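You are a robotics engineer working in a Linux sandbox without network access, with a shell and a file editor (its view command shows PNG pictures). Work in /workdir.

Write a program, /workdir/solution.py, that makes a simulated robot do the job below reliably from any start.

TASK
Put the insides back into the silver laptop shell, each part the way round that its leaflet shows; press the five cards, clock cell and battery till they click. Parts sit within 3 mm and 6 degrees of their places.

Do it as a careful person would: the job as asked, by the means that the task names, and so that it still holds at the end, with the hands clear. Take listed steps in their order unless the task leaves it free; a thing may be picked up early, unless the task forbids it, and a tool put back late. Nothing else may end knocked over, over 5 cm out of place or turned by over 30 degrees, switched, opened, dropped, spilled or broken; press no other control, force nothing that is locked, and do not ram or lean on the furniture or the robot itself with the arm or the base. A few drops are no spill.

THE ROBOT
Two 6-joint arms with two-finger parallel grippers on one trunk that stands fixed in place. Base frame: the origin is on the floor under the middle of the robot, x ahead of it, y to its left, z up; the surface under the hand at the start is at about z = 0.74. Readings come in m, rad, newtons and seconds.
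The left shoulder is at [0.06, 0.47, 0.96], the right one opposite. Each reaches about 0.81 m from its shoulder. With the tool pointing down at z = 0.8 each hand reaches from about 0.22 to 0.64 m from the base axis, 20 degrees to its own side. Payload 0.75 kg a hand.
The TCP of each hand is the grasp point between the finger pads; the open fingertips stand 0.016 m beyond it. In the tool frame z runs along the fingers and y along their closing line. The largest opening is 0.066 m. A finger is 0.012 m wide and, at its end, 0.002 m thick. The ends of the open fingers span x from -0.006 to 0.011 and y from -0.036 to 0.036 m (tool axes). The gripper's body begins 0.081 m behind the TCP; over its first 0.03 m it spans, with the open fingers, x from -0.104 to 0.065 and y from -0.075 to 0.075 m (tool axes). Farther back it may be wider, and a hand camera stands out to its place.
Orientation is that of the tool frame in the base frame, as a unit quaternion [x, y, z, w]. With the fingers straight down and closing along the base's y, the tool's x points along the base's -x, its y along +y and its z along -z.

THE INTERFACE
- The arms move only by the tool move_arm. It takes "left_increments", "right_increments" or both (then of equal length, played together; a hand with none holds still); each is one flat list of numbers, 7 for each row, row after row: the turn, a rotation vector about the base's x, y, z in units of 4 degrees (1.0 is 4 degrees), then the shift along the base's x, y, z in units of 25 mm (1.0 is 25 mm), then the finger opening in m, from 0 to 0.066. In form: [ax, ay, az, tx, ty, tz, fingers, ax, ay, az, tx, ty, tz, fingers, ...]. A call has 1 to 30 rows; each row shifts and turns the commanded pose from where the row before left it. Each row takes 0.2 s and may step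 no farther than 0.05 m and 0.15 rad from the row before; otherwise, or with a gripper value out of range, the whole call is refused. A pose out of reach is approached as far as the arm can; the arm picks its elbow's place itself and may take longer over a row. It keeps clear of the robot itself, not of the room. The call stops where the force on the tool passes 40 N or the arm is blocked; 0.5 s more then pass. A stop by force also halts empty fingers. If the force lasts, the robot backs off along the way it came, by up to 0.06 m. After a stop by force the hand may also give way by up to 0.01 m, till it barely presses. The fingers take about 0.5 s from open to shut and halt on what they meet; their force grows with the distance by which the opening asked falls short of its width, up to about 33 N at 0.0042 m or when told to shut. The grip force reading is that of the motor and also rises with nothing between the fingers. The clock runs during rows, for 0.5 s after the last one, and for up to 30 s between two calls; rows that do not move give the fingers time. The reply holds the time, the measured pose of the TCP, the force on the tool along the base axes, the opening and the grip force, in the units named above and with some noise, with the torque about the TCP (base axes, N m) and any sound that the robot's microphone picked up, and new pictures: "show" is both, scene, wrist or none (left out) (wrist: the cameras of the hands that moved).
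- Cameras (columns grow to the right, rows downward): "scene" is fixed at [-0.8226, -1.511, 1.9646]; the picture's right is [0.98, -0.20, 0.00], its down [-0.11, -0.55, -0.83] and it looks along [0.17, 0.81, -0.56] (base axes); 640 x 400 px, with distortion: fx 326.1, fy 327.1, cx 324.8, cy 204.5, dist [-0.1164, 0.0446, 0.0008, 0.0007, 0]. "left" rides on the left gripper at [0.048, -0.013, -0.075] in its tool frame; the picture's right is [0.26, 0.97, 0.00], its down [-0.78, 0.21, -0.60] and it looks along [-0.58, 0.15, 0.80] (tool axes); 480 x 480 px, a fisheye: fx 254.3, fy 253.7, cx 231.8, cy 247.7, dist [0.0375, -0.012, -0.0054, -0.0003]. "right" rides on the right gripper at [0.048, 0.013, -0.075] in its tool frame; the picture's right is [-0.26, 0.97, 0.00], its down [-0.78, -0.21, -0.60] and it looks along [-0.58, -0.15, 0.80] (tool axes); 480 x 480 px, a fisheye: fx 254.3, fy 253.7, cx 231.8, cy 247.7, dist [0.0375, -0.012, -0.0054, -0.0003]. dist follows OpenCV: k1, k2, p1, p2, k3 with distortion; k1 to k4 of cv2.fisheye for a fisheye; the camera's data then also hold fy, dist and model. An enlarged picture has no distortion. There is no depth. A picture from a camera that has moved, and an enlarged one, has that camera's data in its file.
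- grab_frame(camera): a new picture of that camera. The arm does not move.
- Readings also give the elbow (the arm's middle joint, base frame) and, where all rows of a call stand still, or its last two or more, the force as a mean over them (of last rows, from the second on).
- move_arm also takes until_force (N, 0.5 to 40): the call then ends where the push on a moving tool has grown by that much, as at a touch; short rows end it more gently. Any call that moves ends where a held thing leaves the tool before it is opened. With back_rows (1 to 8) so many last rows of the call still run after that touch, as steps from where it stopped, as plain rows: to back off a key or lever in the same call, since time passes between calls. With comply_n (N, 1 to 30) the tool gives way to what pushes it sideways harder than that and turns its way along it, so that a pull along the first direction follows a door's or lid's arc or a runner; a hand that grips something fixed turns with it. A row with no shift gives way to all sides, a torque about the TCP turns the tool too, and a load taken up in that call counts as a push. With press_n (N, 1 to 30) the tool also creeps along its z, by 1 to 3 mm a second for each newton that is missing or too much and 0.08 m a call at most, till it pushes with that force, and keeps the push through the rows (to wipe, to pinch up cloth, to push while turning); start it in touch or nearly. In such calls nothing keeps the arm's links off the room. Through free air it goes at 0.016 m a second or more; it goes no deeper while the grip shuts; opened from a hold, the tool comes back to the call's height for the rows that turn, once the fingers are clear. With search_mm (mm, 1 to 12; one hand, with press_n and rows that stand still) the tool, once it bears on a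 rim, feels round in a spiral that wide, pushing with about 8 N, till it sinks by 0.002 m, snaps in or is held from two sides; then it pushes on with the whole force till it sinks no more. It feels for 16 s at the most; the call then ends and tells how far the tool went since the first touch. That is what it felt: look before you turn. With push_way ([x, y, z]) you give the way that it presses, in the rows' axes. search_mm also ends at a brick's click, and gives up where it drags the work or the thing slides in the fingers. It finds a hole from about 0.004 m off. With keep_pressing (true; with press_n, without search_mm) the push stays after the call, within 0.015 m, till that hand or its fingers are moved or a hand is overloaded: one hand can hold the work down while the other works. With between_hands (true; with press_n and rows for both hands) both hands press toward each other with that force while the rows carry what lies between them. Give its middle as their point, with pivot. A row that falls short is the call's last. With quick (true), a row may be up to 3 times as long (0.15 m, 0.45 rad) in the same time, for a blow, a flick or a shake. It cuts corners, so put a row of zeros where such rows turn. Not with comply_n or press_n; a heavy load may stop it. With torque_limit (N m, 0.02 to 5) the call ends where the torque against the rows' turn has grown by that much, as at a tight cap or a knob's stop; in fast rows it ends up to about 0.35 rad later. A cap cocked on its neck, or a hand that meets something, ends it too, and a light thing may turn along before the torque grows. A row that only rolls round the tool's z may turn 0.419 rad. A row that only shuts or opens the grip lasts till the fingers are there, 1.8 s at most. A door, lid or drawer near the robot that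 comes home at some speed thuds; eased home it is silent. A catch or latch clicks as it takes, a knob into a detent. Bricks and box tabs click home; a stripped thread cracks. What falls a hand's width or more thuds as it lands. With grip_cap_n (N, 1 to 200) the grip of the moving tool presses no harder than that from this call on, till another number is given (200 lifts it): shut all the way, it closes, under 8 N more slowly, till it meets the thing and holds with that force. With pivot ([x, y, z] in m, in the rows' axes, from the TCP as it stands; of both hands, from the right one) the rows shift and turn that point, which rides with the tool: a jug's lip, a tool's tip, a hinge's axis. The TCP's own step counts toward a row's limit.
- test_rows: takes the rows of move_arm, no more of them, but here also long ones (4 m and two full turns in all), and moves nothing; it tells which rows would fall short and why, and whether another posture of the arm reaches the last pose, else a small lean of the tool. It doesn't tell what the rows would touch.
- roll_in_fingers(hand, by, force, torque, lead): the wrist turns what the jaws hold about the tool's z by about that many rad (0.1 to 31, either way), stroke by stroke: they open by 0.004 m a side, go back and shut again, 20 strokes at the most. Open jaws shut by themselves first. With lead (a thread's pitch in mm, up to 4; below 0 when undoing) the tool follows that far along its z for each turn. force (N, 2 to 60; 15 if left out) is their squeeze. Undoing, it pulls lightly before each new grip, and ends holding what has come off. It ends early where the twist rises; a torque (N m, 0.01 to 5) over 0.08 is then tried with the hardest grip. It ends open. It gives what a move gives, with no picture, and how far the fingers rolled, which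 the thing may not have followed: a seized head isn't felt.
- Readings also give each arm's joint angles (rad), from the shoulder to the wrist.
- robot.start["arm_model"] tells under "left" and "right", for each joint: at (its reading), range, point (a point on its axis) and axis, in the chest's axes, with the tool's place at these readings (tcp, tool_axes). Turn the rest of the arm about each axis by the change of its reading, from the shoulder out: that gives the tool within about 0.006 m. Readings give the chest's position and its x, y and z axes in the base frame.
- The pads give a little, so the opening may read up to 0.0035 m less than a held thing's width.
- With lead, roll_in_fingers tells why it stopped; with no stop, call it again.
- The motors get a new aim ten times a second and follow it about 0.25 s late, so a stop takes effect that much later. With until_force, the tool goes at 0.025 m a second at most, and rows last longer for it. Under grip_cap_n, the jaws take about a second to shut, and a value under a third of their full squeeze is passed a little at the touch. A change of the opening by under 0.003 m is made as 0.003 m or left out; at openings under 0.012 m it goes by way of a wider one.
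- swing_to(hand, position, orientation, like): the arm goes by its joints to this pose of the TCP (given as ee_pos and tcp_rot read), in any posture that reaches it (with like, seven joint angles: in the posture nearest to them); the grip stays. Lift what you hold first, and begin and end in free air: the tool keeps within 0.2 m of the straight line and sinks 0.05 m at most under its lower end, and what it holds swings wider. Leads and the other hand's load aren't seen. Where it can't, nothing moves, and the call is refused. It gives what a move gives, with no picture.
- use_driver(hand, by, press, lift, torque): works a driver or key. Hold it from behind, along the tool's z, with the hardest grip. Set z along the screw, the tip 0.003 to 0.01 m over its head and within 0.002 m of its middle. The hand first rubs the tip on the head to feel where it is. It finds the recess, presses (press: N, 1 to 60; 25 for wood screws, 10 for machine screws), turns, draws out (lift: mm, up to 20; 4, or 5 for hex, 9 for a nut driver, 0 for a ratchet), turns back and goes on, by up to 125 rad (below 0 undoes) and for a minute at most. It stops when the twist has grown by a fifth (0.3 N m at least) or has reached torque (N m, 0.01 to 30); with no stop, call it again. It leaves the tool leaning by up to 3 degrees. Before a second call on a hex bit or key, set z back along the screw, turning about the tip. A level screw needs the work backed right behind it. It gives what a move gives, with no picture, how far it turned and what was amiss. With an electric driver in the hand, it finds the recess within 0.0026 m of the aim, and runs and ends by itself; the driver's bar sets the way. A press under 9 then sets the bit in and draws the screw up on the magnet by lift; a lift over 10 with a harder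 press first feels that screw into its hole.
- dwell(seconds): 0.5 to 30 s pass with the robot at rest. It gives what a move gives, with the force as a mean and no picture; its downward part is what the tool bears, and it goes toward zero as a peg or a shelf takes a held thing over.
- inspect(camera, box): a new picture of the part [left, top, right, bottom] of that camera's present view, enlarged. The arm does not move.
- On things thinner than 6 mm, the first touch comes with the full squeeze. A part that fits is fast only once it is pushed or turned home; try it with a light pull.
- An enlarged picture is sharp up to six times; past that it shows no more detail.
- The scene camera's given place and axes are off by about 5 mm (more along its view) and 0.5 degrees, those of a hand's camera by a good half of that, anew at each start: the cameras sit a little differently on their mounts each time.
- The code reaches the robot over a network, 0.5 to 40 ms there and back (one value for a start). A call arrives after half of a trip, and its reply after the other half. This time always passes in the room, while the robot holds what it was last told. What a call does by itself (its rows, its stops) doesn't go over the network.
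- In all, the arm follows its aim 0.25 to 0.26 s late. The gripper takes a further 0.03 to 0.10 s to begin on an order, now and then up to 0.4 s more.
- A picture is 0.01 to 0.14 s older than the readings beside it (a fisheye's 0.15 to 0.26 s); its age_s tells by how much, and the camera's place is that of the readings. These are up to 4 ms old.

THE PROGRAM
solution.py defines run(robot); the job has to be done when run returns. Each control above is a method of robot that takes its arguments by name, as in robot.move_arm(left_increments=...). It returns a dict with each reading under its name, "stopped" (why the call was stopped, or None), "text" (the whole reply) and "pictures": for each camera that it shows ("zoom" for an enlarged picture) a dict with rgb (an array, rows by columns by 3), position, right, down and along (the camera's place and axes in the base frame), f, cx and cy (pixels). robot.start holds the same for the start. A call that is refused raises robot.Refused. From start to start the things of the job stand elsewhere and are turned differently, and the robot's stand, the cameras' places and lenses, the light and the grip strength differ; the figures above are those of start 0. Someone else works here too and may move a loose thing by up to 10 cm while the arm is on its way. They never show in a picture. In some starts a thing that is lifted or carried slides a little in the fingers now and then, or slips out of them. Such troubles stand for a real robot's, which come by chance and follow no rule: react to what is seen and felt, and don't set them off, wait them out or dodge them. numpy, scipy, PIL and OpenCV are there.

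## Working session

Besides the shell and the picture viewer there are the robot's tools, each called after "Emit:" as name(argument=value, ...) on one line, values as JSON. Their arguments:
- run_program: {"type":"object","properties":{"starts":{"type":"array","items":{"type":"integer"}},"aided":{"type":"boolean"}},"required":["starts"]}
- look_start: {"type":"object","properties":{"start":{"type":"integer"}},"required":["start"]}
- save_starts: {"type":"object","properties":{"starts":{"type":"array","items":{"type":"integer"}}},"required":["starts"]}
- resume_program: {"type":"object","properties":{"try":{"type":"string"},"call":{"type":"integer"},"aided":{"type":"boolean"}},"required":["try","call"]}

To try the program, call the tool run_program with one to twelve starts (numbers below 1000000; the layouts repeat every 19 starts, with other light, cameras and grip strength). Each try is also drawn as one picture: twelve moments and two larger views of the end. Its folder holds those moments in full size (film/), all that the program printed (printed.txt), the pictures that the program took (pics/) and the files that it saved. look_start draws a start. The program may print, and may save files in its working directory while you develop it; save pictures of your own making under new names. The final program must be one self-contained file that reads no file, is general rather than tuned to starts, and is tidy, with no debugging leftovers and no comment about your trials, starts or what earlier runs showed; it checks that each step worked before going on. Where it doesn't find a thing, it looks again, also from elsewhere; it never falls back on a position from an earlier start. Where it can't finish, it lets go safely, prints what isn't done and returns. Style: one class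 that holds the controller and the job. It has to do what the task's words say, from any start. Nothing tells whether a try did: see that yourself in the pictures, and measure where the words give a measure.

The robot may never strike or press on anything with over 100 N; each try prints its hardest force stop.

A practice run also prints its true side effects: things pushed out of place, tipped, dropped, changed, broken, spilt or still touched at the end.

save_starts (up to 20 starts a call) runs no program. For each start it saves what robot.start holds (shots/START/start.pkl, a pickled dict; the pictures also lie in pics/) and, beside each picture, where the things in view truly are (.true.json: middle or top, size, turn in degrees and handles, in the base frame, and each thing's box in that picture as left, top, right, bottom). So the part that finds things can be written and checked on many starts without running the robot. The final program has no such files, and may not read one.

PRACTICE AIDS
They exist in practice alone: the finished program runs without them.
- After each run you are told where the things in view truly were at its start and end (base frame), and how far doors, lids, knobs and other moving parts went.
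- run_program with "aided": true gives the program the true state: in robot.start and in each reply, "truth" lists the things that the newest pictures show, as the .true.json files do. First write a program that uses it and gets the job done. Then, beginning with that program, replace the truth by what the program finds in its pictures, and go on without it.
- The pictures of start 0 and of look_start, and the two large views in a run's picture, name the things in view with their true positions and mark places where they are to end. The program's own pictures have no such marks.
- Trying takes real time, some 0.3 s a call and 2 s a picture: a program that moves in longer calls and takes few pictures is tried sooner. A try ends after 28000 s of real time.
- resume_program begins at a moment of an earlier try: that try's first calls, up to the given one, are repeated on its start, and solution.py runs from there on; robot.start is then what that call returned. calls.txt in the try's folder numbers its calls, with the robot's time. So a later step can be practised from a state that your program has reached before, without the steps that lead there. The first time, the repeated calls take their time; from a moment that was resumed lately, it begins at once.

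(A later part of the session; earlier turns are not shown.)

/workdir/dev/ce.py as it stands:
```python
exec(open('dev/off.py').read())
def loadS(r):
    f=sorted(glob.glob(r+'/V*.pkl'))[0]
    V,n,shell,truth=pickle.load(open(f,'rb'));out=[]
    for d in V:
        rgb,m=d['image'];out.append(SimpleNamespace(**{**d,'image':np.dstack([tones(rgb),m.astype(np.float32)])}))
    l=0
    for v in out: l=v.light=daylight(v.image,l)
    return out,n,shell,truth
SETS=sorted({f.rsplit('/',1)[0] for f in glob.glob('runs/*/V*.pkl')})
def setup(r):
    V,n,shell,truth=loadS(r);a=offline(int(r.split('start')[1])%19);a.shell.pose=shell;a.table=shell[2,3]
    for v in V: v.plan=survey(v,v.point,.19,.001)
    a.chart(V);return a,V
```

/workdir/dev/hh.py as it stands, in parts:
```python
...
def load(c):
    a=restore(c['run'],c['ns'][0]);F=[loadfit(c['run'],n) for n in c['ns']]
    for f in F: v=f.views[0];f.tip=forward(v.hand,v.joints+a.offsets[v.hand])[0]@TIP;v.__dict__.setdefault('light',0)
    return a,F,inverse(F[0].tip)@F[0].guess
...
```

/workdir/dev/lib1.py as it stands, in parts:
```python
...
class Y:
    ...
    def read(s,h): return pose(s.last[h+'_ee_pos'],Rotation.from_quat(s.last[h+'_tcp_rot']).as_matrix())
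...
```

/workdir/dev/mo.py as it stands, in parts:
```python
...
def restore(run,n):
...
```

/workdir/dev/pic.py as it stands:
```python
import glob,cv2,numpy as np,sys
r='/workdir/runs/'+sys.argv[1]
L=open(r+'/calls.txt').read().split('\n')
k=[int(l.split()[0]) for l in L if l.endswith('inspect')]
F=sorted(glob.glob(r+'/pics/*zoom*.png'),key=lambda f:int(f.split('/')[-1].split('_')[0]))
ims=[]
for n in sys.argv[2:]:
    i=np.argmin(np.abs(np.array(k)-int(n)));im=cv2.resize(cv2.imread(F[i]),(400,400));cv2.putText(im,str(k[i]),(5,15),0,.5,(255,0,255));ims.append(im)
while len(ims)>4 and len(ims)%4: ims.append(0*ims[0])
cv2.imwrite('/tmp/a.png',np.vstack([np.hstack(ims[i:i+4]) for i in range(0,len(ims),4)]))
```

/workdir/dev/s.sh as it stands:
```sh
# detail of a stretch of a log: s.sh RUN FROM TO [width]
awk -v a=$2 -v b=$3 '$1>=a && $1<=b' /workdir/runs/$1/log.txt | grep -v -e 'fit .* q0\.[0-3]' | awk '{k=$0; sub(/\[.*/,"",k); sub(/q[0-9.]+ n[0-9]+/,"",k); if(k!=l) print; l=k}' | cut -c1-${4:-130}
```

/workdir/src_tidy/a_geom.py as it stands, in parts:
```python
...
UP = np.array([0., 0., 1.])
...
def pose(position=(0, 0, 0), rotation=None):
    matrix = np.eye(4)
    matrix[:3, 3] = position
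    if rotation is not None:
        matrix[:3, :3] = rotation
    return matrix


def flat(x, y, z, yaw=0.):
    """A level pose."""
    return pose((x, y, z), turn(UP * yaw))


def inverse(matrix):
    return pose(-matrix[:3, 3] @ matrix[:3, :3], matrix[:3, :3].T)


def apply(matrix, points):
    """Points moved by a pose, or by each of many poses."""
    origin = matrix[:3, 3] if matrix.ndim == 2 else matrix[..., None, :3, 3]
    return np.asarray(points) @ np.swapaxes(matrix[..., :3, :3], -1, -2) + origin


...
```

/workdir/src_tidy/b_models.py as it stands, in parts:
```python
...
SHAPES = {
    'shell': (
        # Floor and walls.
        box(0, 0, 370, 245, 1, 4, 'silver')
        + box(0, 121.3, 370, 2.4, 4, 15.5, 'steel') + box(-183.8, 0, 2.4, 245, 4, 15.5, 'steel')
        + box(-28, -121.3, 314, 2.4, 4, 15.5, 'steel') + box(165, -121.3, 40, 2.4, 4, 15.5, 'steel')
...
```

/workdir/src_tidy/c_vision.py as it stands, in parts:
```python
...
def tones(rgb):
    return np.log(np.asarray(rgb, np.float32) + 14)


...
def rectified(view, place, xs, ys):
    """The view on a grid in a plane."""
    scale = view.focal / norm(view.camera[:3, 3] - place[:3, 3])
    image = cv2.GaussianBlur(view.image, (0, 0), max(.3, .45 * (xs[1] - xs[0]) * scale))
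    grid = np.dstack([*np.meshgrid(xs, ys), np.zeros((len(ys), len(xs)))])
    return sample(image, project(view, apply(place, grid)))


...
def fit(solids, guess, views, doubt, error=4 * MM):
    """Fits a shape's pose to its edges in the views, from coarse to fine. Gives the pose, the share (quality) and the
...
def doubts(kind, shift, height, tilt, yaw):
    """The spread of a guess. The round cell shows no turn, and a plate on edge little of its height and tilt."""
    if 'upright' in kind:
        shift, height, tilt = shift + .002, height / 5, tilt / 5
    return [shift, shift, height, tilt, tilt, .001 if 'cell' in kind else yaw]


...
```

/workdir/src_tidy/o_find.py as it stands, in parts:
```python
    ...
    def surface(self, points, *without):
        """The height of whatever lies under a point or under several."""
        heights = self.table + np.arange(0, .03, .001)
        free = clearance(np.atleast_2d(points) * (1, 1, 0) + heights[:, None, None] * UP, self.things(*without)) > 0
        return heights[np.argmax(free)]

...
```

```bash
cd /workdir && cat > /tmp/t3.py <<'EOF'
__name__='x'; exec(open('dev/mo.py').read())
np.set_printoptions(precision=1,suppress=True,linewidth=200)
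def unp(d):
    rgb,m=d['image'];return SimpleNamespace(**{**d,'image':np.dstack([tones(rgb),m.astype(np.float32)])})
a=restore('runs/065_start114',1264);cell=[p for p in a.parts if p.kind=='cell'][0];board=a.parts[2]
print('table',a.table*1e3,'board',board.pose[2,3]*1e3, 'cell in board',(inverse(board.pose)@cell.pose)[:3,3]*1e3,'surface',a.surface(cell.pose[:3,3],cell))
ims=[];V=[]
for n in (1259,1261,1266,1268):
    _,_,(v,),_,place,*_=pickle.load(open('runs/065_start114/mark%04d.pkl'%n,'rb'));v=unp(v);V.append(v)
    print(n,'eye',v.camera[:3,3]*1e3,'fit',place[:3,3]*1e3)
    eye=v.camera[:3,3];top=apply(place,UP*.0032)
    for z in (.7487,.7505):
        p=eye+(top-eye)*(eye[2]-z-.0032)/(eye[2]-top[2])
        line=np.arange(-.015,.015,.0001)
        im=rectified(v,pose(p),line,line);im=np.uint8(np.clip(np.exp(im[...,:3])-14,0,255)).copy()
        cv2.circle(im,(150,150),100,(255,0,255),1);ims.append(im);print('   ',p*1e3)
cv2.imwrite('/tmp/a.png',np.vstack([np.hstack(ims[0::2]),np.hstack(ims[1::2])])[...,::-1])
f=fit(SHAPES['cell'],flat(.499,-.052,.7487),[V[1],V[3]],doubts('cell',.004,.004,.1,.1),.004);print(f.pose[:3,3]*1e3,f.quality)
EOF
python3 /tmp/t3.py
```

```text
table 739.9541927209265 board 747.7575900322623 cell in board [-63.8 -41.9  -6.5] surface 0.7499541927209264
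1259 eye [497.  -45.7 893.2] fit [499.3 -52.1 741.6]
    [499.1 -51.8 751.9]
    [499.1 -51.7 753.7]
1261 eye [501.8 -51.3 896.4] fit [499.1 -51.8 741.1]
    [499.2 -51.8 751.9]
    [499.2 -51.8 753.7]
1266 eye [501.6 -20.6 906.9] fit [498.7 -51.9 743.5]
    [498.8 -50.8 751.9]
    [498.9 -50.4 753.7]
1268 eye [496.2 -23.6 900.1] fit [498.7 -52.2 743.3]
    [498.8 -51.1 751.9]
    [498.8 -50.7 753.7]
[498.8 -52.1 743.7] 0.8431952662721894
```

View /tmp/a.png

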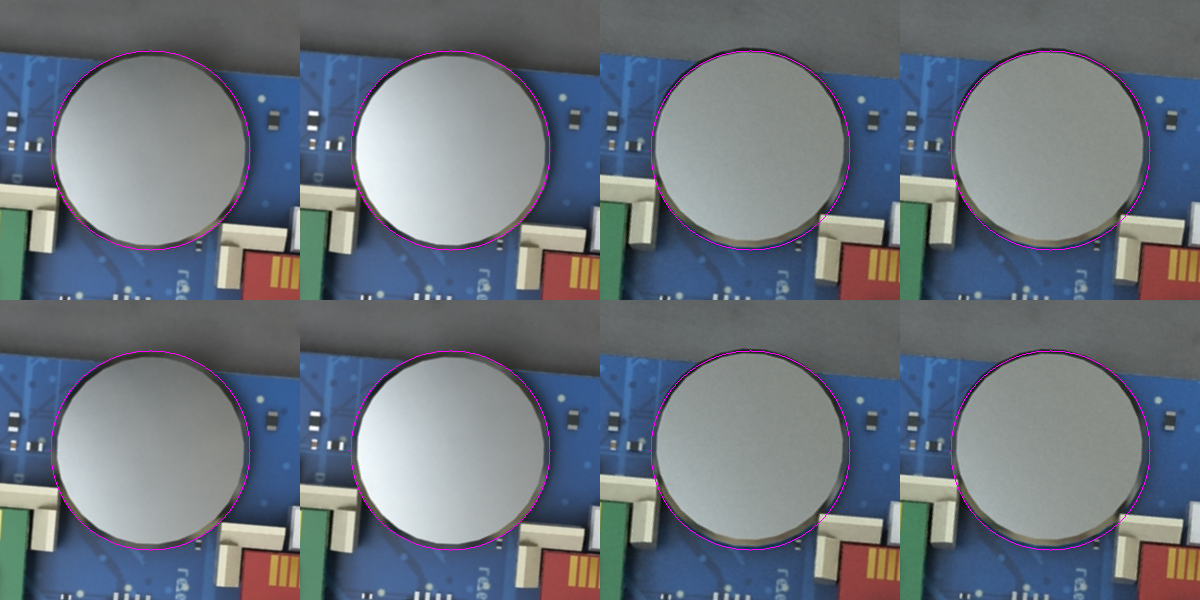

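```bash
cd /workdir && bash dev/s.sh 065_start109 520 720 200 | grep -v "TEXT\|> spot\|  fit\|lower\|hop" | head -90; python3 dev/pic.py 065_start109 377 381 383 537 539 559 591 603 609 611 639 668
```

```text
531    inspect memory True [0.2 -0.3 1.9 | -1.1 -0.4 0.4][0.2 -0.3 -0.0 | -0.0 -0.0 0.4]
535    press memory True
535 STATE memory t=950 cpu=105
537    examine memory False q0.36 [507.8 -226.6 7.9 | -0.9 0.8 -90.7] [([0.506, -0.222, 0.753], -90.0, 52), ([0.455, -0.059, 0.754], -90.0, 0)]
539    examine fallen memory True q0.37 [504.7 -228.2 -11.5 | -0.2 -3.9 -90.4] [([0.506, -0.222, 0.753], -90.0, 52), ([0.455, -0.059, 0.754], -90.0, 0)]
539  > make_room fallen memory
539 STATE radio t=956 cpu=106
541   at [439.0 -266.4 13.7 | -0.4 0.3 -90.6]
541    route radio c7.2 right w27 tip[-0.   0.  -0.3] lean0 RELAY [257.2 -1.4 1.2 | 0.0 -0.0 178.8] 
541  > pick radio
546    pinch gap 26.4 F 9.6
548    route radio c6.9 right w27 tip[1.5 0.4 0.5] lean1 RELAY [257.2 -1.4 1.2 | 0.0 0.0 -151.2] 
548  > put_down right
557 STATE memory t=987 cpu=109
559    examine memory False q0.39 [506.2 -228.1 -11.4 | 1.3 -5.2 -90.4] [([0.506, -0.222, 0.753], -90.0, 52), ([0.455, -0.059, 0.754], -90.0, 0)]
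561    examine fallen memory True q0.35 [506.3 -228.3 -12.4 | -0.7 -3.9 -90.4] [([0.506, -0.222, 0.753], -90.0, 52), ([0.455, -0.059, 0.754], -90.0, 0)]
561  > make_room fallen memory
561 STATE speaker t=994 cpu=110
563   at [610.5 -280.9 1.8 | -0.4 -0.2 5.5] ([0.702, 0.376, 0.746], -73.0, 0) ([0.609, -0.274, 0.746], -174.0, 0)
563    route speaker c4.7 right w38 tip[0.3 0.  7. ] lean-12 RELAY [285.9 -62.0 1.2 | 0.0 0.0 -1.2] 
563  > pick speaker
573    pinch gap 37.0 F 22.0
575    route speaker c4.2 right w38 tip[-1.9 -0.4  5.4] lean-11 RELAY [285.9 -62.0 1.2 | 0.0 0.0 -1.2] 
575  > put_down right
589 STATE memory t=1038 cpu=112
591    examine memory False q0.40 [504.5 -233.0 -19.9 | 11.4 -10.4 88.0] [([0.506, -0.222, 0.753], -90.0, 52), ([0.455, -0.059, 0.754], -90.0, 0)]
593    examine fallen memory True q0.37 [505.5 -228.5 -14.3 | -0.6 -3.4 -90.4] [([0.506, -0.222, 0.753], -90.0, 52), ([0.455, -0.059, 0.754], -90.0, 0)]
593  > make_room fallen memory
593 STATE modem t=1046 cpu=113
595   at [437.8 -331.3 13.3 | 0.0 -0.4 89.5]
595    route modem c7.2 right w22 tip[-0.3  0.   0.2] lean6 RELAY [254.1 -151.3 1.2 | 0.0 -0.0 28.8] 
595  > pick modem
602    pinch gap 21.3 F 9.2
604    route modem c6.9 right w22 tip[-0.4 -0.2  0.7] lean5 RELAY [254.7 -121.4 1.2 | 0.0 -0.0 28.8] 
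604  > put_down right
605    STOPPED stopped in row 17 (right hand): the held thing left the tool; the commanded pose is now the measured one
605   SETBACK in put_down it slipped out of the fingers
605   SETBACK in make_room it slipped out of the fingers
605   SETBACK in locate it slipped out of the fingers
605 LETGO RuntimeError: it slipped out of the fingers
605  > follow_shell
607 STATE memory t=1076 cpu=117
609    examine memory False q0.45 [502.4 -233.0 -20.2 | 15.7 -10.7 87.5] [([0.506, -0.222, 0.753], -90.0, 52), ([0.455, -0.059, 0.754], -90.0, 0)]
611    examine fallen memory True q0.32 [505.7 -228.4 -13.1 | -1.2 -2.5 -90.5] [([0.506, -0.222, 0.753], -90.0, 52), ([0.455, -0.059, 0.754], -90.0, 0)]
611  > make_room fallen memory
611 STATE storage t=1081 cpu=118
613   at [533.2 -396.1 13.8 | -0.4 -0.2 -90.6]
613    route storage c7.5 right w42 tip[-0.3  0.   0.2] lean6 RELAY [367.5 -484.3 1.2 | 0.0 0.0 -1.1] 
613  > pick storage
620    pinch gap 41.4 F 9.6
622    route storage c7.3 right w42 tip[-0.1 -0.3  0.5] lean6 RELAY [367.5 -484.3 1.2 | 0.0 0.0 -1.1] 
622  > put_down right
637 STATE memory t=1120 cpu=120
639    examine memory False q0.39 [502.6 -232.4 -19.9 | 10.3 -10.5 89.1] [([0.506, -0.222, 0.753], -90.0, 52), ([0.455, -0.059, 0.754], -90.0, 0)]
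641    examine fallen memory True q0.35 [506.0 -228.2 -10.7 | -1.1 -2.3 -90.5] [([0.506, -0.222, 0.753], -90.0, 52), ([0.455, -0.059, 0.754], -90.0, 0)]
641  > make_room fallen memory
641 STATE cell t=1126 cpu=121
643   at [436.7 -394.2 14.2 | -0.0 0.0 0.0]
643    route cell c7.3 right w20 tip[-0.4 -0.2  0.8] lean6 RELAY [337.5 -483.8 1.2 | 0.0 0.0 -31.1] 
643  > pick cell
649    pinch gap 19.1 F 8.6
651    route cell c7.1 right w20 tip[-1.  -1.   0.1] lean8 RELAY [337.5 -483.8 1.2 | 0.0 0.0 -31.1] 
651  > put_down right
666 STATE memory t=1167 cpu=128
668    examine memory False q0.45 [502.6 -233.0 -18.4 | 17.3 -10.6 87.3] [([0.506, -0.222, 0.753], -90.0, 52), ([0.455, -0.059, 0.754], -90.0, 0)]
670    examine fallen memory True q0.33 [503.3 -228.7 -14.0 | -0.1 -3.5 -90.3] [([0.506, -0.222, 0.753], -90.0, 52), ([0.455, -0.059, 0.754], -90.0, 0)]
670  > make_room fallen memory
670 STATE battery t=1173 cpu=129
672   at [614.1 -18.3 0.4 | 0.7 0.6 80.3] ([0.609, -0.012, 0.749], 81.0, 0)
672    route battery cinf left w49 tip[-19.1  -0.2   5.7] lean-48 
672   SETBACK in make_room the battery is in its way
672   SETBACK in locate the battery is in its way
672 LETGO RuntimeError: the battery is in its way
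672  > follow_shell
674 STATE memory t=1182 cpu=131
676    examine memory False q0.41 [505.8 -227.8 -11.2 | -1.3 -2.4 -90.5] [([0.506, -0.222, 0.753], -90.0, 52), ([0.455, -0.059, 0.754], -90.0, 0)]
678    examine fallen memory True q0.37 [506.1 -228.3 -12.6 | -1.1 -2.1 -90.5] [([0.506, -0.222, 0.753], -90.0, 52), ([0.455, -0.059, 0.754], -90.0, 0)]
678  > make_room fallen memory
678 STATE battery t=1187 cpu=132
680   at [613.9 -18.5 -1.0 | 0.6 -0.5 80.7] ([0.609, -0.012, 0.749], 81.0, 0)
680    route battery cinf left w59 tip[-19.4  -0.4  12.4] lean-36 
680   SETBACK in make_room the battery is in its way
680   SETBACK in locate the battery is in its way
680 LETGO RuntimeError: the battery is in its way
680  > follow_shell
682 STATE memory t=1195 cpu=133
684    examine memory False q0.42 [505.6 -228.0 -10.9 | -2.6 -2.3 -90.6] [([0.506, -0.222, 0.753], -90.0, 52), ([0.455, -0.059, 0.754], -90.0, 0)]
686    examine fallen memory True q0.38 [506.3 -228.5 -12.1 | -1.0 -2.2 -90.5] [([0.506, -0.222, 0.753], -90.0, 52), ([0.455, -0.059, 0.754], -90.0, 0)]
686  > make_room fallen memory
686 STATE battery t=1200 cpu=134
```

View /tmp/a.png

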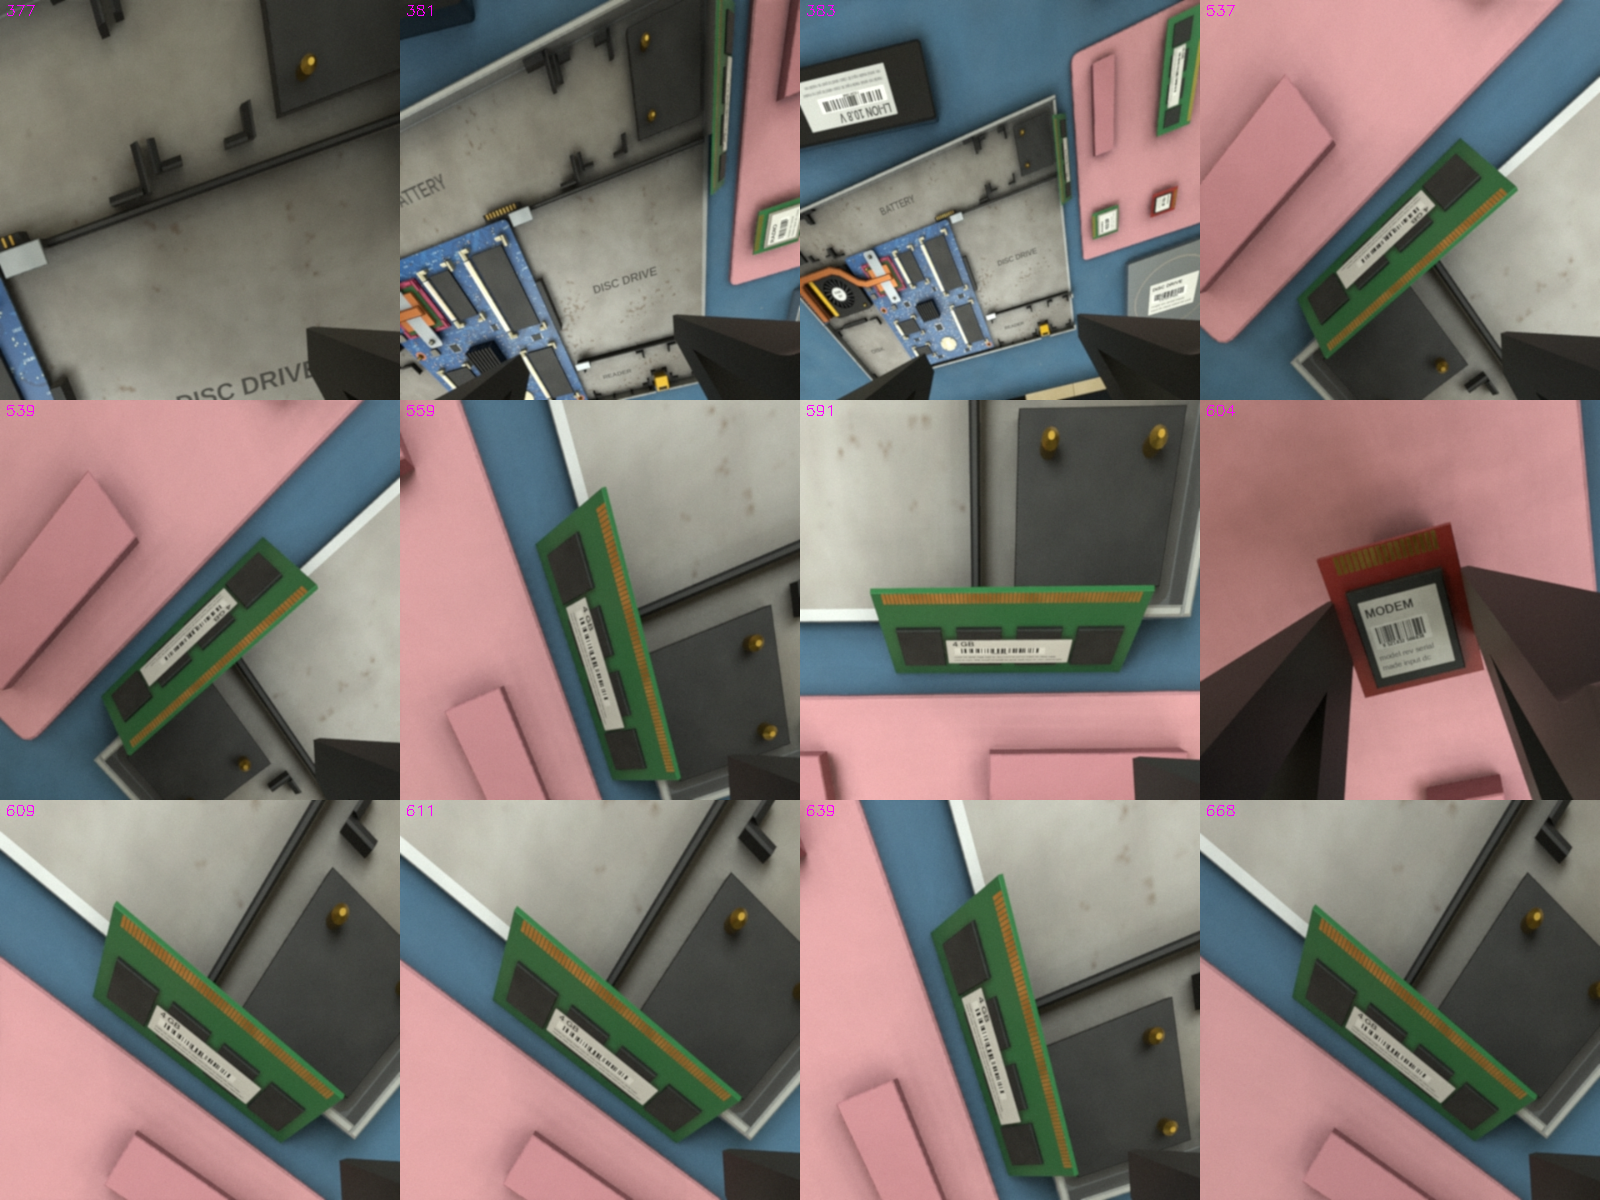

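```bash
cd /workdir && for r in runs/06[0-5]_*; do [ -f $r/log.txt ] || continue; echo "${r#runs/} slips: $(awk '/ > pick /{p=$4" "$5} /left the tool/{printf "%s; ", p}' $r/log.txt) | $(grep -h 'NOT DONE' $r/printed.txt | cut -c1-110)"; done; bash dev/s.sh 065_start109 1660 1700 200 | grep -v "TEXT\|> spot\|  fit\|lower\|hop" | head -20
```

```text
060_start0 slips:  | 
060_start19 slips:  | 
060_start2 slips:  | 
060_start21 slips:  | 
060_start38 slips:  | 
060_start40 slips:  | 
061_start0 slips:  | 
061_start19 slips:  | 
061_start2 slips:  | 
061_start21 slips:  | 
061_start38 slips:  | 
061_start40 slips: upright drive;  | 
062_start45 slips:  | t=2338 NOT DONE: []
062_start46 slips:  | t=2656 NOT DONE: []
062_start49 slips: board ; cell ; storage ; reader ; upright caddy;  | t=3103 NOT DONE: [('caddy', 'it is stuck short of its place'), ('hinge', 'its turn did not come'), ('hinge', '
062_start50 slips: memory ; memory ;  | t=2784 NOT DONE: []
062_start56 slips:  | t=3132 NOT DONE: [('hinge', 'it has not stayed in its place')]
062_start57 slips: memory ; storage ; storage ;  | t=2744 NOT DONE: []
062_start59 slips: chip ;  | t=2757 NOT DONE: []
063_start68 slips: cell ;  | t=2529 NOT DONE: []
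063_start75 slips: reader ;  | t=2589 NOT DONE: []
063_start76 slips: chip ; chip ; chip ; pipe ; memory ; memory ; memory ; memory ; reader ; reader ;  | t=3106 NOT DONE: []
063_start77 slips:  | t=2473 NOT DONE: []
063_start78 slips: chip ;  | t=2748 NOT DONE: []
063_start81 slips:  | t=2359 NOT DONE: []
063_start85 slips:  | t=2652 NOT DONE: []
064_start79 slips: pipe ;  | t=2055 NOT DONE: []
064_start80 slips: memory ;  | t=2466 NOT DONE: []
064_start82 slips: memory ;  | t=2400 NOT DONE: []
064_start86 slips:  | t=2241 NOT DONE: []
064_start89 slips:  | t=2325 NOT DONE: []
064_start90 slips:  | t=2425 NOT DONE: []
064_start95 slips: cell ; modem ; reader ;  | t=2822 NOT DONE: []
065_start102 slips:  | t=2381 NOT DONE: []
065_start104 slips:  | t=2865 NOT DONE: []
065_start109 slips: chip ; pipe ; pipe ; memory ; modem ;  | t=3219 NOT DONE: [('memory', 'there is no way to bring it to its place'), ('drive', 'the memory is in its way'
065_start113 slips: reader ;  | t=2425 NOT DONE: []
065_start114 slips: blower ; cell ; reader ;  | t=3385 NOT DONE: [('cell', 'there is no way to bring it to its place')]
065_start115 slips: memory ;  | t=2974 NOT DONE: []
065_start128 slips:  | t=2519 NOT DONE: []
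1681 STATE memory t=2988 cpu=246
1683    marking 0.32 green
1683    examine memory True q0.96 [511.2 -229.9 4.5 | 10.2 10.8 -90.8] [([0.51, -0.225, 0.746], -90.0, 16), ([0.457, -0.053, 0.754], -90.0, 0)]
1683   at [511.2 -229.9 4.5 | 10.2 10.8 -90.8] ([0.51, -0.225, 0.746], -90.0, 16) ([0.457, -0.053, 0.754], -90.0, 0)
1683  > make_room memory
1683   SETBACK in make_room there is no way to bring it to its place
1683 LETGO RuntimeError: there is no way to bring it to its place
1683  > follow_shell
1685 STATE memory t=3003 cpu=247
1687    marking 0.30 green
1687    examine memory True q0.95 [511.0 -229.7 5.1 | 12.9 13.5 -90.4] [([0.51, -0.225, 0.746], -90.0, 16), ([0.457, -0.053, 0.754], -90.0, 0)]
1687   at [511.0 -229.7 5.1 | 12.9 13.5 -90.4] ([0.51, -0.225, 0.746], -90.0, 16) ([0.457, -0.053, 0.754], -90.0, 0)
1687  > make_room memory
1687   SETBACK in make_room there is no way to bring it to its place
1687 LETGO RuntimeError: there is no way to bring it to its place
1687  > follow_shell
1689 STATE memory t=3009 cpu=247
1691    marking 0.31 green
1691    examine memory True q0.96 [510.7 -230.1 5.1 | 13.0 14.0 -90.3] [([0.51, -0.225, 0.746], -90.0, 16), ([0.457, -0.053, 0.754], -90.0, 0)]
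1691   at [510.7 -230.1 5.1 | 13.0 14.0 -90.3] ([0.51, -0.225, 0.746], -90.0, 16) ([0.457, -0.053, 0.754], -90.0, 0)
```

```bash
cd /workdir && bash dev/s.sh 065_start115 985 1046 200 | grep -v "TEXT\|> spot" | head -60; python3 dev/pic.py 065_start115 1000 1012 1015 1016 1036 1045 1170 1190
```

```text
985    hop miss [ -0.1   1.2 -18.1  -3.6]
987    lower h 18.3 miss [  0.    1.  -18.3   1.8] bear 8.1/6.5
988    hop miss [ -0.8   0.2 -18.6   4.7]
997    lower h 18.4 miss [  0.9  -0.  -18.4  -4.1] bear 7.5/6.5
998    hop miss [  1.5  -0.8 -18.7  -3.3]
998    lower h 18.7 miss [  1.5  -0.8 -18.7  -3.3] bear 7.5/6.5
999    hop miss [ -0.4  -0.4 -19.7  -0.2]
1010    lower h 18.7 miss [ -0.2   0.3 -18.7  -2.6] bear 8.8/6.5
1011    hop miss [  0.6  -0.2 -17.8  -2.8]
1014    lower h 17.6 miss [  0.5  -0.3 -17.6  -2.8] bear 6.7/6.5
1015    hop miss [  1.3  -0.2 -18.6   0.7]
1021    lower h 18.5 miss [ -0.4   0.2 -18.5  -2.7] bear 7.5/6.5
1022    hop miss [ -2.    0.8 -18.   10.5]
1023    lower h 18.2 miss [ -2.3   0.5 -18.2  11.4] bear 7.0/6.5
1024    hop miss [  3.   -2.6 -19.1 -13.3]
1030    lower h 13.4 miss [ -3.3  -0.1 -13.4  10. ] bear 6.9/6.5
1030  > lay_down right
1036      fit ? q0.83 n620 [0.2 0.9 -1.1 | 0.0 -0.1 -0.1] z-0.5
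1036      fit drive q0.96 n407 [5.2 5.8 8.4 | 0.6 -0.2 6.0] z-731.6
1036    inspect drive False [-15.2 2.7 8.4 | 0.6 -0.2 5.5][-15.2 2.7 8.4 | 0.6 -0.2 5.5]
1036 STATE drive t=1869 cpu=106
1038   at [453.1 -45.2 11.6 | 0.7 0.2 92.9] ([0.452, -0.043, 0.759], -87.0, 0)
1038  > nudge drive
1041    lower h -3.5 miss [ 1.8  2.   3.5 -2.7] bear 2.6/5.5
1043    shove right 10.9 to [458.6 -45.4 11.6 | 0.7 0.2 92.9]
1045      fit ? q0.85 n736 [-0.2 -0.3 -0.9 | -0.0 -0.0 0.0] z-0.3
1045      fit drive q0.99 n414 [2.4 2.4 1.5 | -0.3 0.4 -2.2] z-731.5
1045    inspect drive False [-13.2 0.2 8.5 | 0.3 0.1 3.3][-13.2 0.2 8.5 | 0.3 0.1 3.3]
1045 STATE drive t=1882 cpu=107
```

View /tmp/a.png

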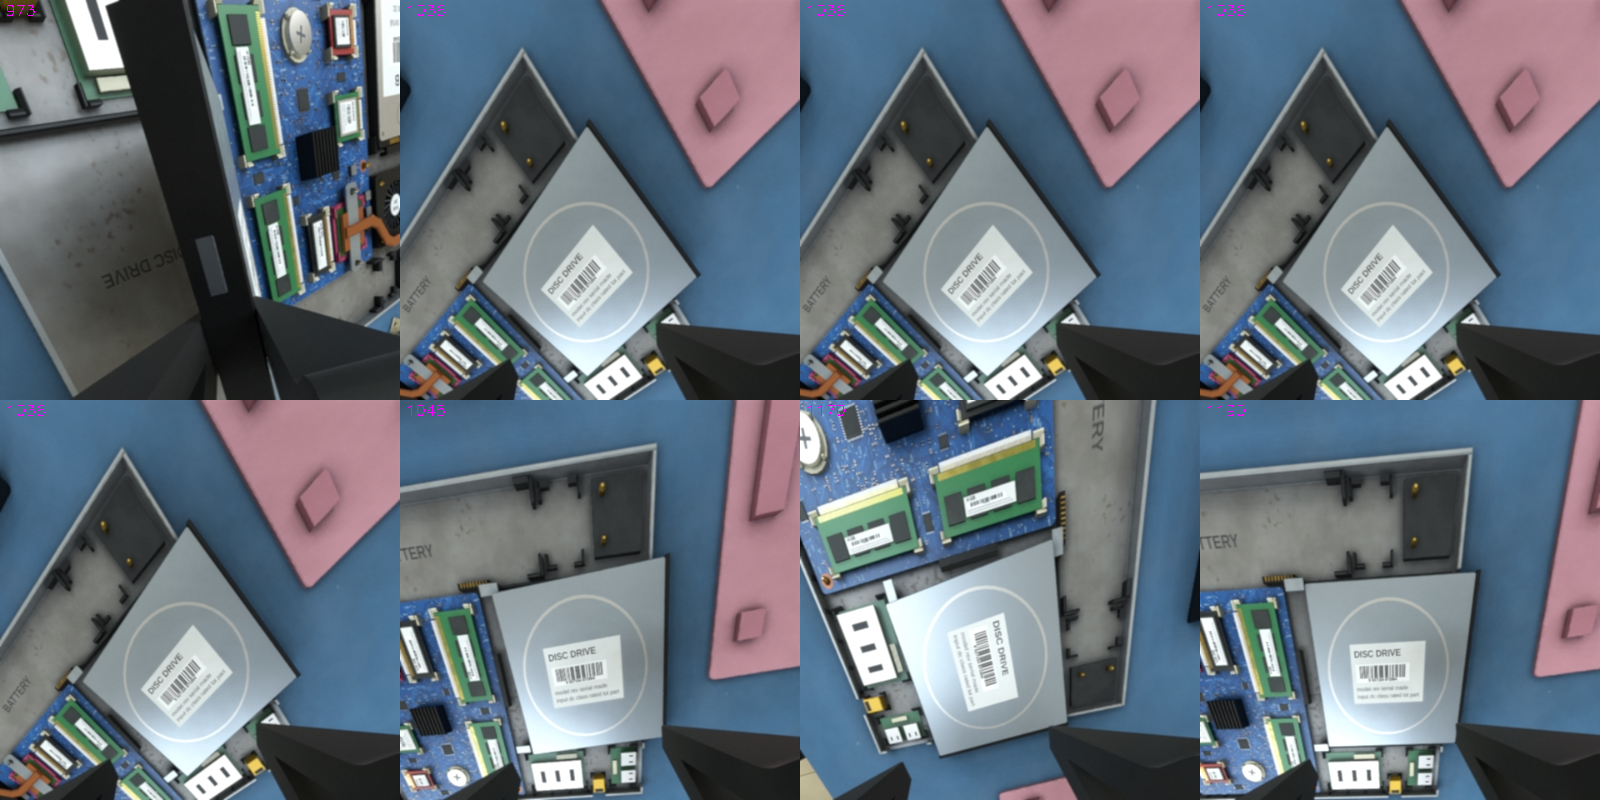

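```bash
cd /workdir && awk '$1>=945 && $1<=985' runs/065_start115/log.txt | cut -c1-170; python3 dev/pic.py 065_start115 958 963 969 972 973; grep -n "^HANDLING" -B6 -A18 src/b_models.py; grep -n "def lowerings" -A25 src/b_models.py; for r in runs/06[2-5]_*; do echo -n "${r#runs/}: "; awk '/ > pick /{p=$4" "$5} / > insert/{ins=(p=="upright drive");n=0} ins&&/lower h/{n++;h=$4} / > lay_down/&&ins{printf "n%d h%s ",n,h;ins=0} /inspect drive/&&!s{s=1;printf "%s %s %s %s %s %s %s %s", $4,$5,$6,$7,$8,$9,$10,$11}' $r/log.txt; echo; done
```

```text
946    shove right 60.7 to [345.5 -165.9 -1.2 | 0.1 0.1 88.8]
946 STATE drive t=1726 cpu=103
949   at [342.5 -168.9 -0.4 | 0.5 0.2 88.4] ([0.342, -0.168, 0.747], -91.0, 0)
949  > stand_up drive
952    lower h -2.2 miss [ 1.8 -0.2  2.2 -3. ] bear 3.2/5.8
957  > follow_shell
959      fit ? q0.23 n259 [3.0 -2.1 -0.7 | -0.0 -0.0 -1.3] z-0.1
959      fit ? q0.83 n652 [-11.9 -2.1 -0.9 | -0.0 -0.0 -1.5] z-0.3
959 STATE upright drive t=1759 cpu=105
961      fit drive q0.18 n63 [-5.8 -7.0 0.2 | 0.0 -0.1 3.1] z0.9
961      fit drive q0.09 n21 [12.1 0.2 0.1 | -0.0 0.0 0.4] z0.8
961      fit drive q0.18 n60 [2.6 0.1 0.0 | 0.0 -0.0 2.9] z0.7
961      fit drive q0.18 n59 [-5.7 -0.1 0.1 | 0.0 -0.0 3.2] z0.7
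961      fit drive q0.18 n63 [-5.7 -4.3 0.1 | 0.0 -0.1 2.8] z0.8
961      fit drive q0.15 n60 [-11.8 0.2 -0.2 | 0.1 -0.0 -1.4] z0.4
961      fit drive q0.14 n56 [0.0 -0.3 -0.1 | 0.1 0.0 -1.5] z0.6
961      fit drive q0.31 n104 [-17.0 0.8 0.4 | 0.3 0.0 -0.7] z1.1
961      fit drive q0.15 n59 [-5.6 -8.3 -0.2 | 0.2 -0.0 -1.4] z0.5
961      fit drive q0.12 n33 [-12.2 -14.2 -0.3 | 0.1 -0.0 -1.2] z0.3
961      fit drive q0.24 n70 [-15.5 12.1 0.2 | -0.0 -0.1 -0.2] z0.8
961      fit drive q0.31 n107 [-10.4 11.3 0.4 | -0.0 -0.1 -1.4] z1.0
961      fit drive q0.25 n74 [-7.8 11.7 0.2 | -0.0 -0.1 -0.9] z0.8
961      fit drive q0.23 n70 [-15.5 4.0 0.2 | 0.0 -0.1 -0.2] z0.8
961      fit drive q0.25 n88 [-2.2 12.7 0.2 | -0.0 -0.1 -1.5] z0.8
961      fit drive q0.13 n50 [0.0 0.5 -0.0 | 0.1 -0.0 -1.5] z0.6
961      fit drive q0.14 n53 [3.5 0.1 0.0 | 0.1 -0.0 -1.3] z0.7
961      fit drive q0.13 n49 [0.1 0.7 -0.0 | 0.1 -0.0 -1.6] z0.6
961      fit drive q0.11 n28 [0.7 14.2 0.0 | -0.1 0.0 -3.2] z0.6
961      fit drive q0.14 n51 [1.8 8.7 -0.1 | 0.0 -0.0 -1.3] z0.6
961      fit ? q0.66 n98 [0.1 7.9 -0.0 | 0.0 -0.0 0.0] z126.6
961      fit upright drive q0.66 n98 [0.1 7.9 -0.0 | 0.0 -0.0 0.0] z0.6
961      fit ? q0.65 n98 [-3.4 7.9 -0.0 | 0.0 -0.0 0.0] z126.6
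961      fit upright drive q0.65 n98 [-3.4 7.9 -0.0 | 0.0 -0.0 0.0] z0.6
961      fit ? q0.66 n98 [3.6 7.9 -0.0 | 0.0 -0.0 0.1] z126.6
961      fit upright drive q0.66 n98 [3.6 7.9 -0.0 | 0.0 -0.0 0.1] z0.6
961      fit ? q0.98 n131 [-0.0 -8.6 -0.2 | -0.0 -0.0 0.1] z126.4
961      fit upright drive q0.98 n131 [-0.0 -8.6 -0.2 | -0.0 -0.0 0.1] z0.4
961   at [344.5 -96.4 0.4 | 0.0 -0.0 87.5] ([0.343, -0.094, 0.804], -92.0, 90)
961    route upright drive c0.4 right w13 tip[ -0.    0.1 104.5] lean6 
961  > pick upright drive
963      fit ? q1.00 n400 [0.9 0.8 -0.3 | 0.1 0.0 -0.0] z126.2
963      fit upright drive q1.00 n400 [0.9 0.9 -0.3 | 0.1 0.0 -0.0] z0.2
967    lower h -0.3 miss [ 1.   0.8  0.3 -2.4] bear 2.8/5.0
968    pinch gap 12.3 F 28.9
970      fit ? q0.58 n152 [2.2 2.8 -0.1 | -0.1 0.0 -0.6] z139.4
970      fit upright drive q0.58 n152 [2.1 2.7 -0.1 | -0.1 0.0 -0.6] z13.4
970    route upright drive c0.2 right w13 tip[ -0.7  -1.7 105.1] lean7 
970  > insert right
972      fit ? q0.49 n91 [-0.3 -4.9 0.0 | 0.2 -0.0 0.2] z125.9
972      fit upright drive q0.49 n91 [-0.3 -4.5 0.0 | 0.2 -0.0 0.2] z36.5
973      fit ? q0.66 n1135 [-0.7 -1.1 -1.0 | -0.1 0.1 0.2] z-0.4
974    lower h 18.4 miss [ -2.8   0.8 -18.4  -3.1] bear 6.6/6.5
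975    hop miss [ -1.    1.  -18.3   3.3]
978    lower h 18.2 miss [ -0.4   0.7 -18.2  -0.1] bear 7.7/6.5
979    hop miss [ -0.2  -0.1 -18.3   2.8]
984    lower h 18.0 miss [ -0.7   0.4 -18.   -3.9] bear 8.8/6.5
985    hop miss [ -0.1   1.2 -18.1  -3.6]
278-    'upright drive': [(0, 0, 0, 13, 104, 0)],
279-}
280-TOWING = {'battery': [(x, 0, 90, 44, 9.5, .5) for x in (-90, -70, -45, 45, 70, 90)]}
281-
282-# The squeeze in N (200 is the full one), the height of what guides a part into its place,
283-# and how far above its place it may be let go.
284:HANDLING = {
285-    kind: SimpleNamespace(squeeze=squeeze, rim=rim * MM, drop=drop * MM) for kinds, squeeze, rim, drop in (
286-        (CARDS, 12, 2.8, 1.6),
287-        (['chip'], 12, 1.8, 1.2),
288-        (['cell'], 10, 3, 1.3),
289-        (['blower'], 20, 10.7, 0),
290-        (['board'], 200, 5.2, 0),
291-        (['pipe'], 20, 6, 0),
292-        (['jack', 'port', 'reader'], 15, 4.7, 0),
293-        (['speaker'], 25, 5.7, 0),
294-        (['hinge'], 15, 5.7, 0),
295-        (['battery'], 200, 8.3, 4.5),
296-        (['upright caddy'], 200, 5.5, 1.8),
297-        (['upright drive'], 200, 7.2, 1.8)) for kind in kinds}
298-
299-
300-def overturned(kind):
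301-    """The shape of a part that lies on its back, where it shows no marks."""
302-    solids = SHAPES[kind]
--
313-# A small part that slips out of the fingers may land on its back, and the jack also on a side.
314-FALLEN = {'fallen ' + kind: kind for kind in (*THIN, 'blower', 'port', 'reader', 'speaker', 'jack')}
315-SHAPES.update({name: overturned(kind) for name, kind in FALLEN.items()})
316-FALLEN.update({'sidelong jack': 'jack', 'endwise jack': 'jack'})
317-SHAPES.update({'sidelong jack': box(0, 0, 14.4, 16, 0, 12, 'yellow', 1),
318-               'endwise jack': box(0, 0, 14.4, 12, 0, 16, 'yellow', 1)})
319:HANDLING.update({name: HANDLING[kind] for name, kind in FALLEN.items()})
320-PINCHES.update({name: end_pinches(SHAPES[name][0], -.3 if kind in THIN else 4) for name, kind in FALLEN.items()})
321-
322-
323-def fingers(tip, gap, margin):
324-    """The corners of both fingers, grown by a margin."""
325-    grown = (FINGER[:, None] + margin * np.array([(1, 1, 1), (1, -1, 1), (-1, -1, 1), (-1, 1, 1)])).reshape(-1, 3)
326-    return [apply(tip, (grown + (0, gap / 2, 0)) * (1, side, 1)) for side in SIDES]
327-
328-
329-@cache
330-def finger_skin():
331-    """Points on the surface of one finger, close together at its end."""
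332-    points = []
333-    for depth in (0, 2, 5, 9, 14, 20, 28, 38, 50, 62, 80):
334-        across = np.linspace(-5 - .37 * depth, 5 + .19 * depth + 4 * (depth > 40), 7)
335-        inner, outer = .2 + .1 * depth, 2 + .45 * depth
336-        points += [(x, y, -depth) for x in across for y in (inner, outer)]
337-        points += [(x, (inner + outer) / 2, -depth) for x in across[[0, -1]]]
446:def lowerings(kind):
447-    """Paths on which the open fingers let a slanting plate down on the lower one and draw that out from under it,
448-    and the slant in degrees from which the plate drops on each."""
449-    rear, under = (-PLATES[kind][0] / 2, 0, 0), turn([0, SLANT, 0]) @ (.013, 0, UNDER_PLATE / 2)
450-    paths, drops = [], []
451-    for side, lean, drop in product(SIDES, (0, 15, -15, 30), np.arange(2, 22, 1.5)):
452-        axes = turn([0, SLANT - np.pi / 2, 0]) @ tool_axes(side * np.pi / 2, lean * DEG)
453-        path = [pose(apply(tipped(kind, angle), rear) + under, axes) for angle in np.radians(np.linspace(26, drop, 5))]
454-        paths.append(path + [shifted(path[-1], (-out, 0, 0)) for out in (.008, .016, .024)])
455-        drops.append(drop)
456-    return np.array(paths), np.array(drops)
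457-
458-
459-def twist(starts, ends):
460-    """The steady motion between spots (x + i y, yaw) in the plane: the way in the mover's own axes, and the turn."""
461-    angle = wrap((ends - starts)[..., 1].real)
462-    way = (ends - starts)[..., 0] * np.exp(-1j * (starts[..., 1] + angle / 2)) / np.sinc(angle / 2 / np.pi)
463-    return way, angle
464-
465-
466-def glide(start, way, angle, shares):
467-    """The positions and headings, as complex numbers, at shares of a steady motion."""
468-    way, angle = way[..., None] * shares, angle[..., None] * shares
469-    positions = start[0] + way * np.exp(1j * (start[1] + angle / 2)) * np.sinc(angle / 2 / np.pi)
470-    return positions, np.exp(1j * (start[1] + angle))
471-
062_start45: n1 h2.8 False [-22.8 0.1 -0.5 | 0.0 0.6 -0.4][-22.8
062_start46: n1 h2.0 False [-19.1 -0.3 -1.0 | 0.1 0.2 0.0][-19.1
062_start49: n1 h1.9 False [-19.1 -0.2 -0.8 | 0.2 0.5 -0.1][-19.1
062_start50: n1 h1.3 False [-21.3 0.1 -0.9 | 0.2 0.3 -0.5][-21.3
062_start56: n9 h4.4 False [-24.3 -13.4 5.3 | -5.5 0.4 -4.9][-24.3
062_start57: n1 h0.4 False [-19.4 -0.2 -0.5 | 0.4 0.6 -0.5][-19.4
062_start59: n1 h0.8 False [-19.2 0.0 -1.2 | 0.3 0.4 0.1][-19.2
063_start68: n1 h0.6 False [-16.3 0.0 -0.2 | -0.0 0.5 -0.4][-16.3
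063_start75: n1 h0.4 False [-16.6 -0.4 -1.5 | 0.3 0.2 -0.0][-16.6
063_start76: n2 h3.6 False [-20.8 -0.2 -0.8 | 0.2 0.3 0.1][-20.8
063_start77: n1 h0.3 False [-19.1 0.0 -0.9 | 0.2 0.1 -0.2][-19.1
063_start78: n1 h3.6 False [-20.2 0.5 2.9 | 3.8 -0.3 1.7][-20.2
063_start81: n1 h1.0 False [-30.2 0.3 -1.0 | -0.1 -0.1 -0.6][-30.2
063_start85: n1 h0.2 False [-18.1 0.1 -1.0 | 0.0 0.3 -0.6][-18.1
064_start79: n1 h1.0 False [-18.8 0.1 -1.0 | -0.1 0.5 -0.2][-18.8
064_start80: n1 h1.1 False [-19.0 0.3 -1.1 | 0.1 0.2 0.1][-19.0
064_start82: n1 h1.4 False [-21.0 0.2 -0.9 | -0.3 0.4 -0.4][-21.0
064_start86: n1 h2.2 False [-20.1 0.0 -1.1 | -0.0 0.1 -0.2][-20.1
064_start89: n1 h0.6 False [-13.7 -0.0 -1.1 | -0.0 0.0 -0.2][-13.7
064_start90: n1 h2.1 False [-29.1 0.3 -0.2 | 0.1 0.7 -0.4][-29.1
064_start95: n1 h-0.5 False [-21.3 -0.2 -0.8 | 0.2 0.2 -0.0][-21.3
065_start102: n1 h-0.1 False [-19.4 0.1 -0.3 | 0.0 0.2 0.3][-18.9
065_start104: n1 h1.3 False [-19.5 0.2 -0.4 | 0.1 0.1 -0.6][-19.5
065_start109: n1 h1.5 False [-19.8 0.6 8.6 | -0.6 6.8 -1.0][-19.8
065_start113: n1 h2.3 False [-15.8 0.2 -0.5 | 0.2 -0.2 -0.0][-15.8
065_start114: n1 h0.5 False [-21.3 -0.4 -0.9 | 0.6 0.5 -0.3][-21.3
065_start115: n11 h13.4 False [-15.2 2.7 8.4 | 0.6 -0.2 5.5][-15.2
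065_start128: n1 h2.1 False [-17.1 -0.4 -0.9 | 0.3 0.2 0.1][-17.1
```

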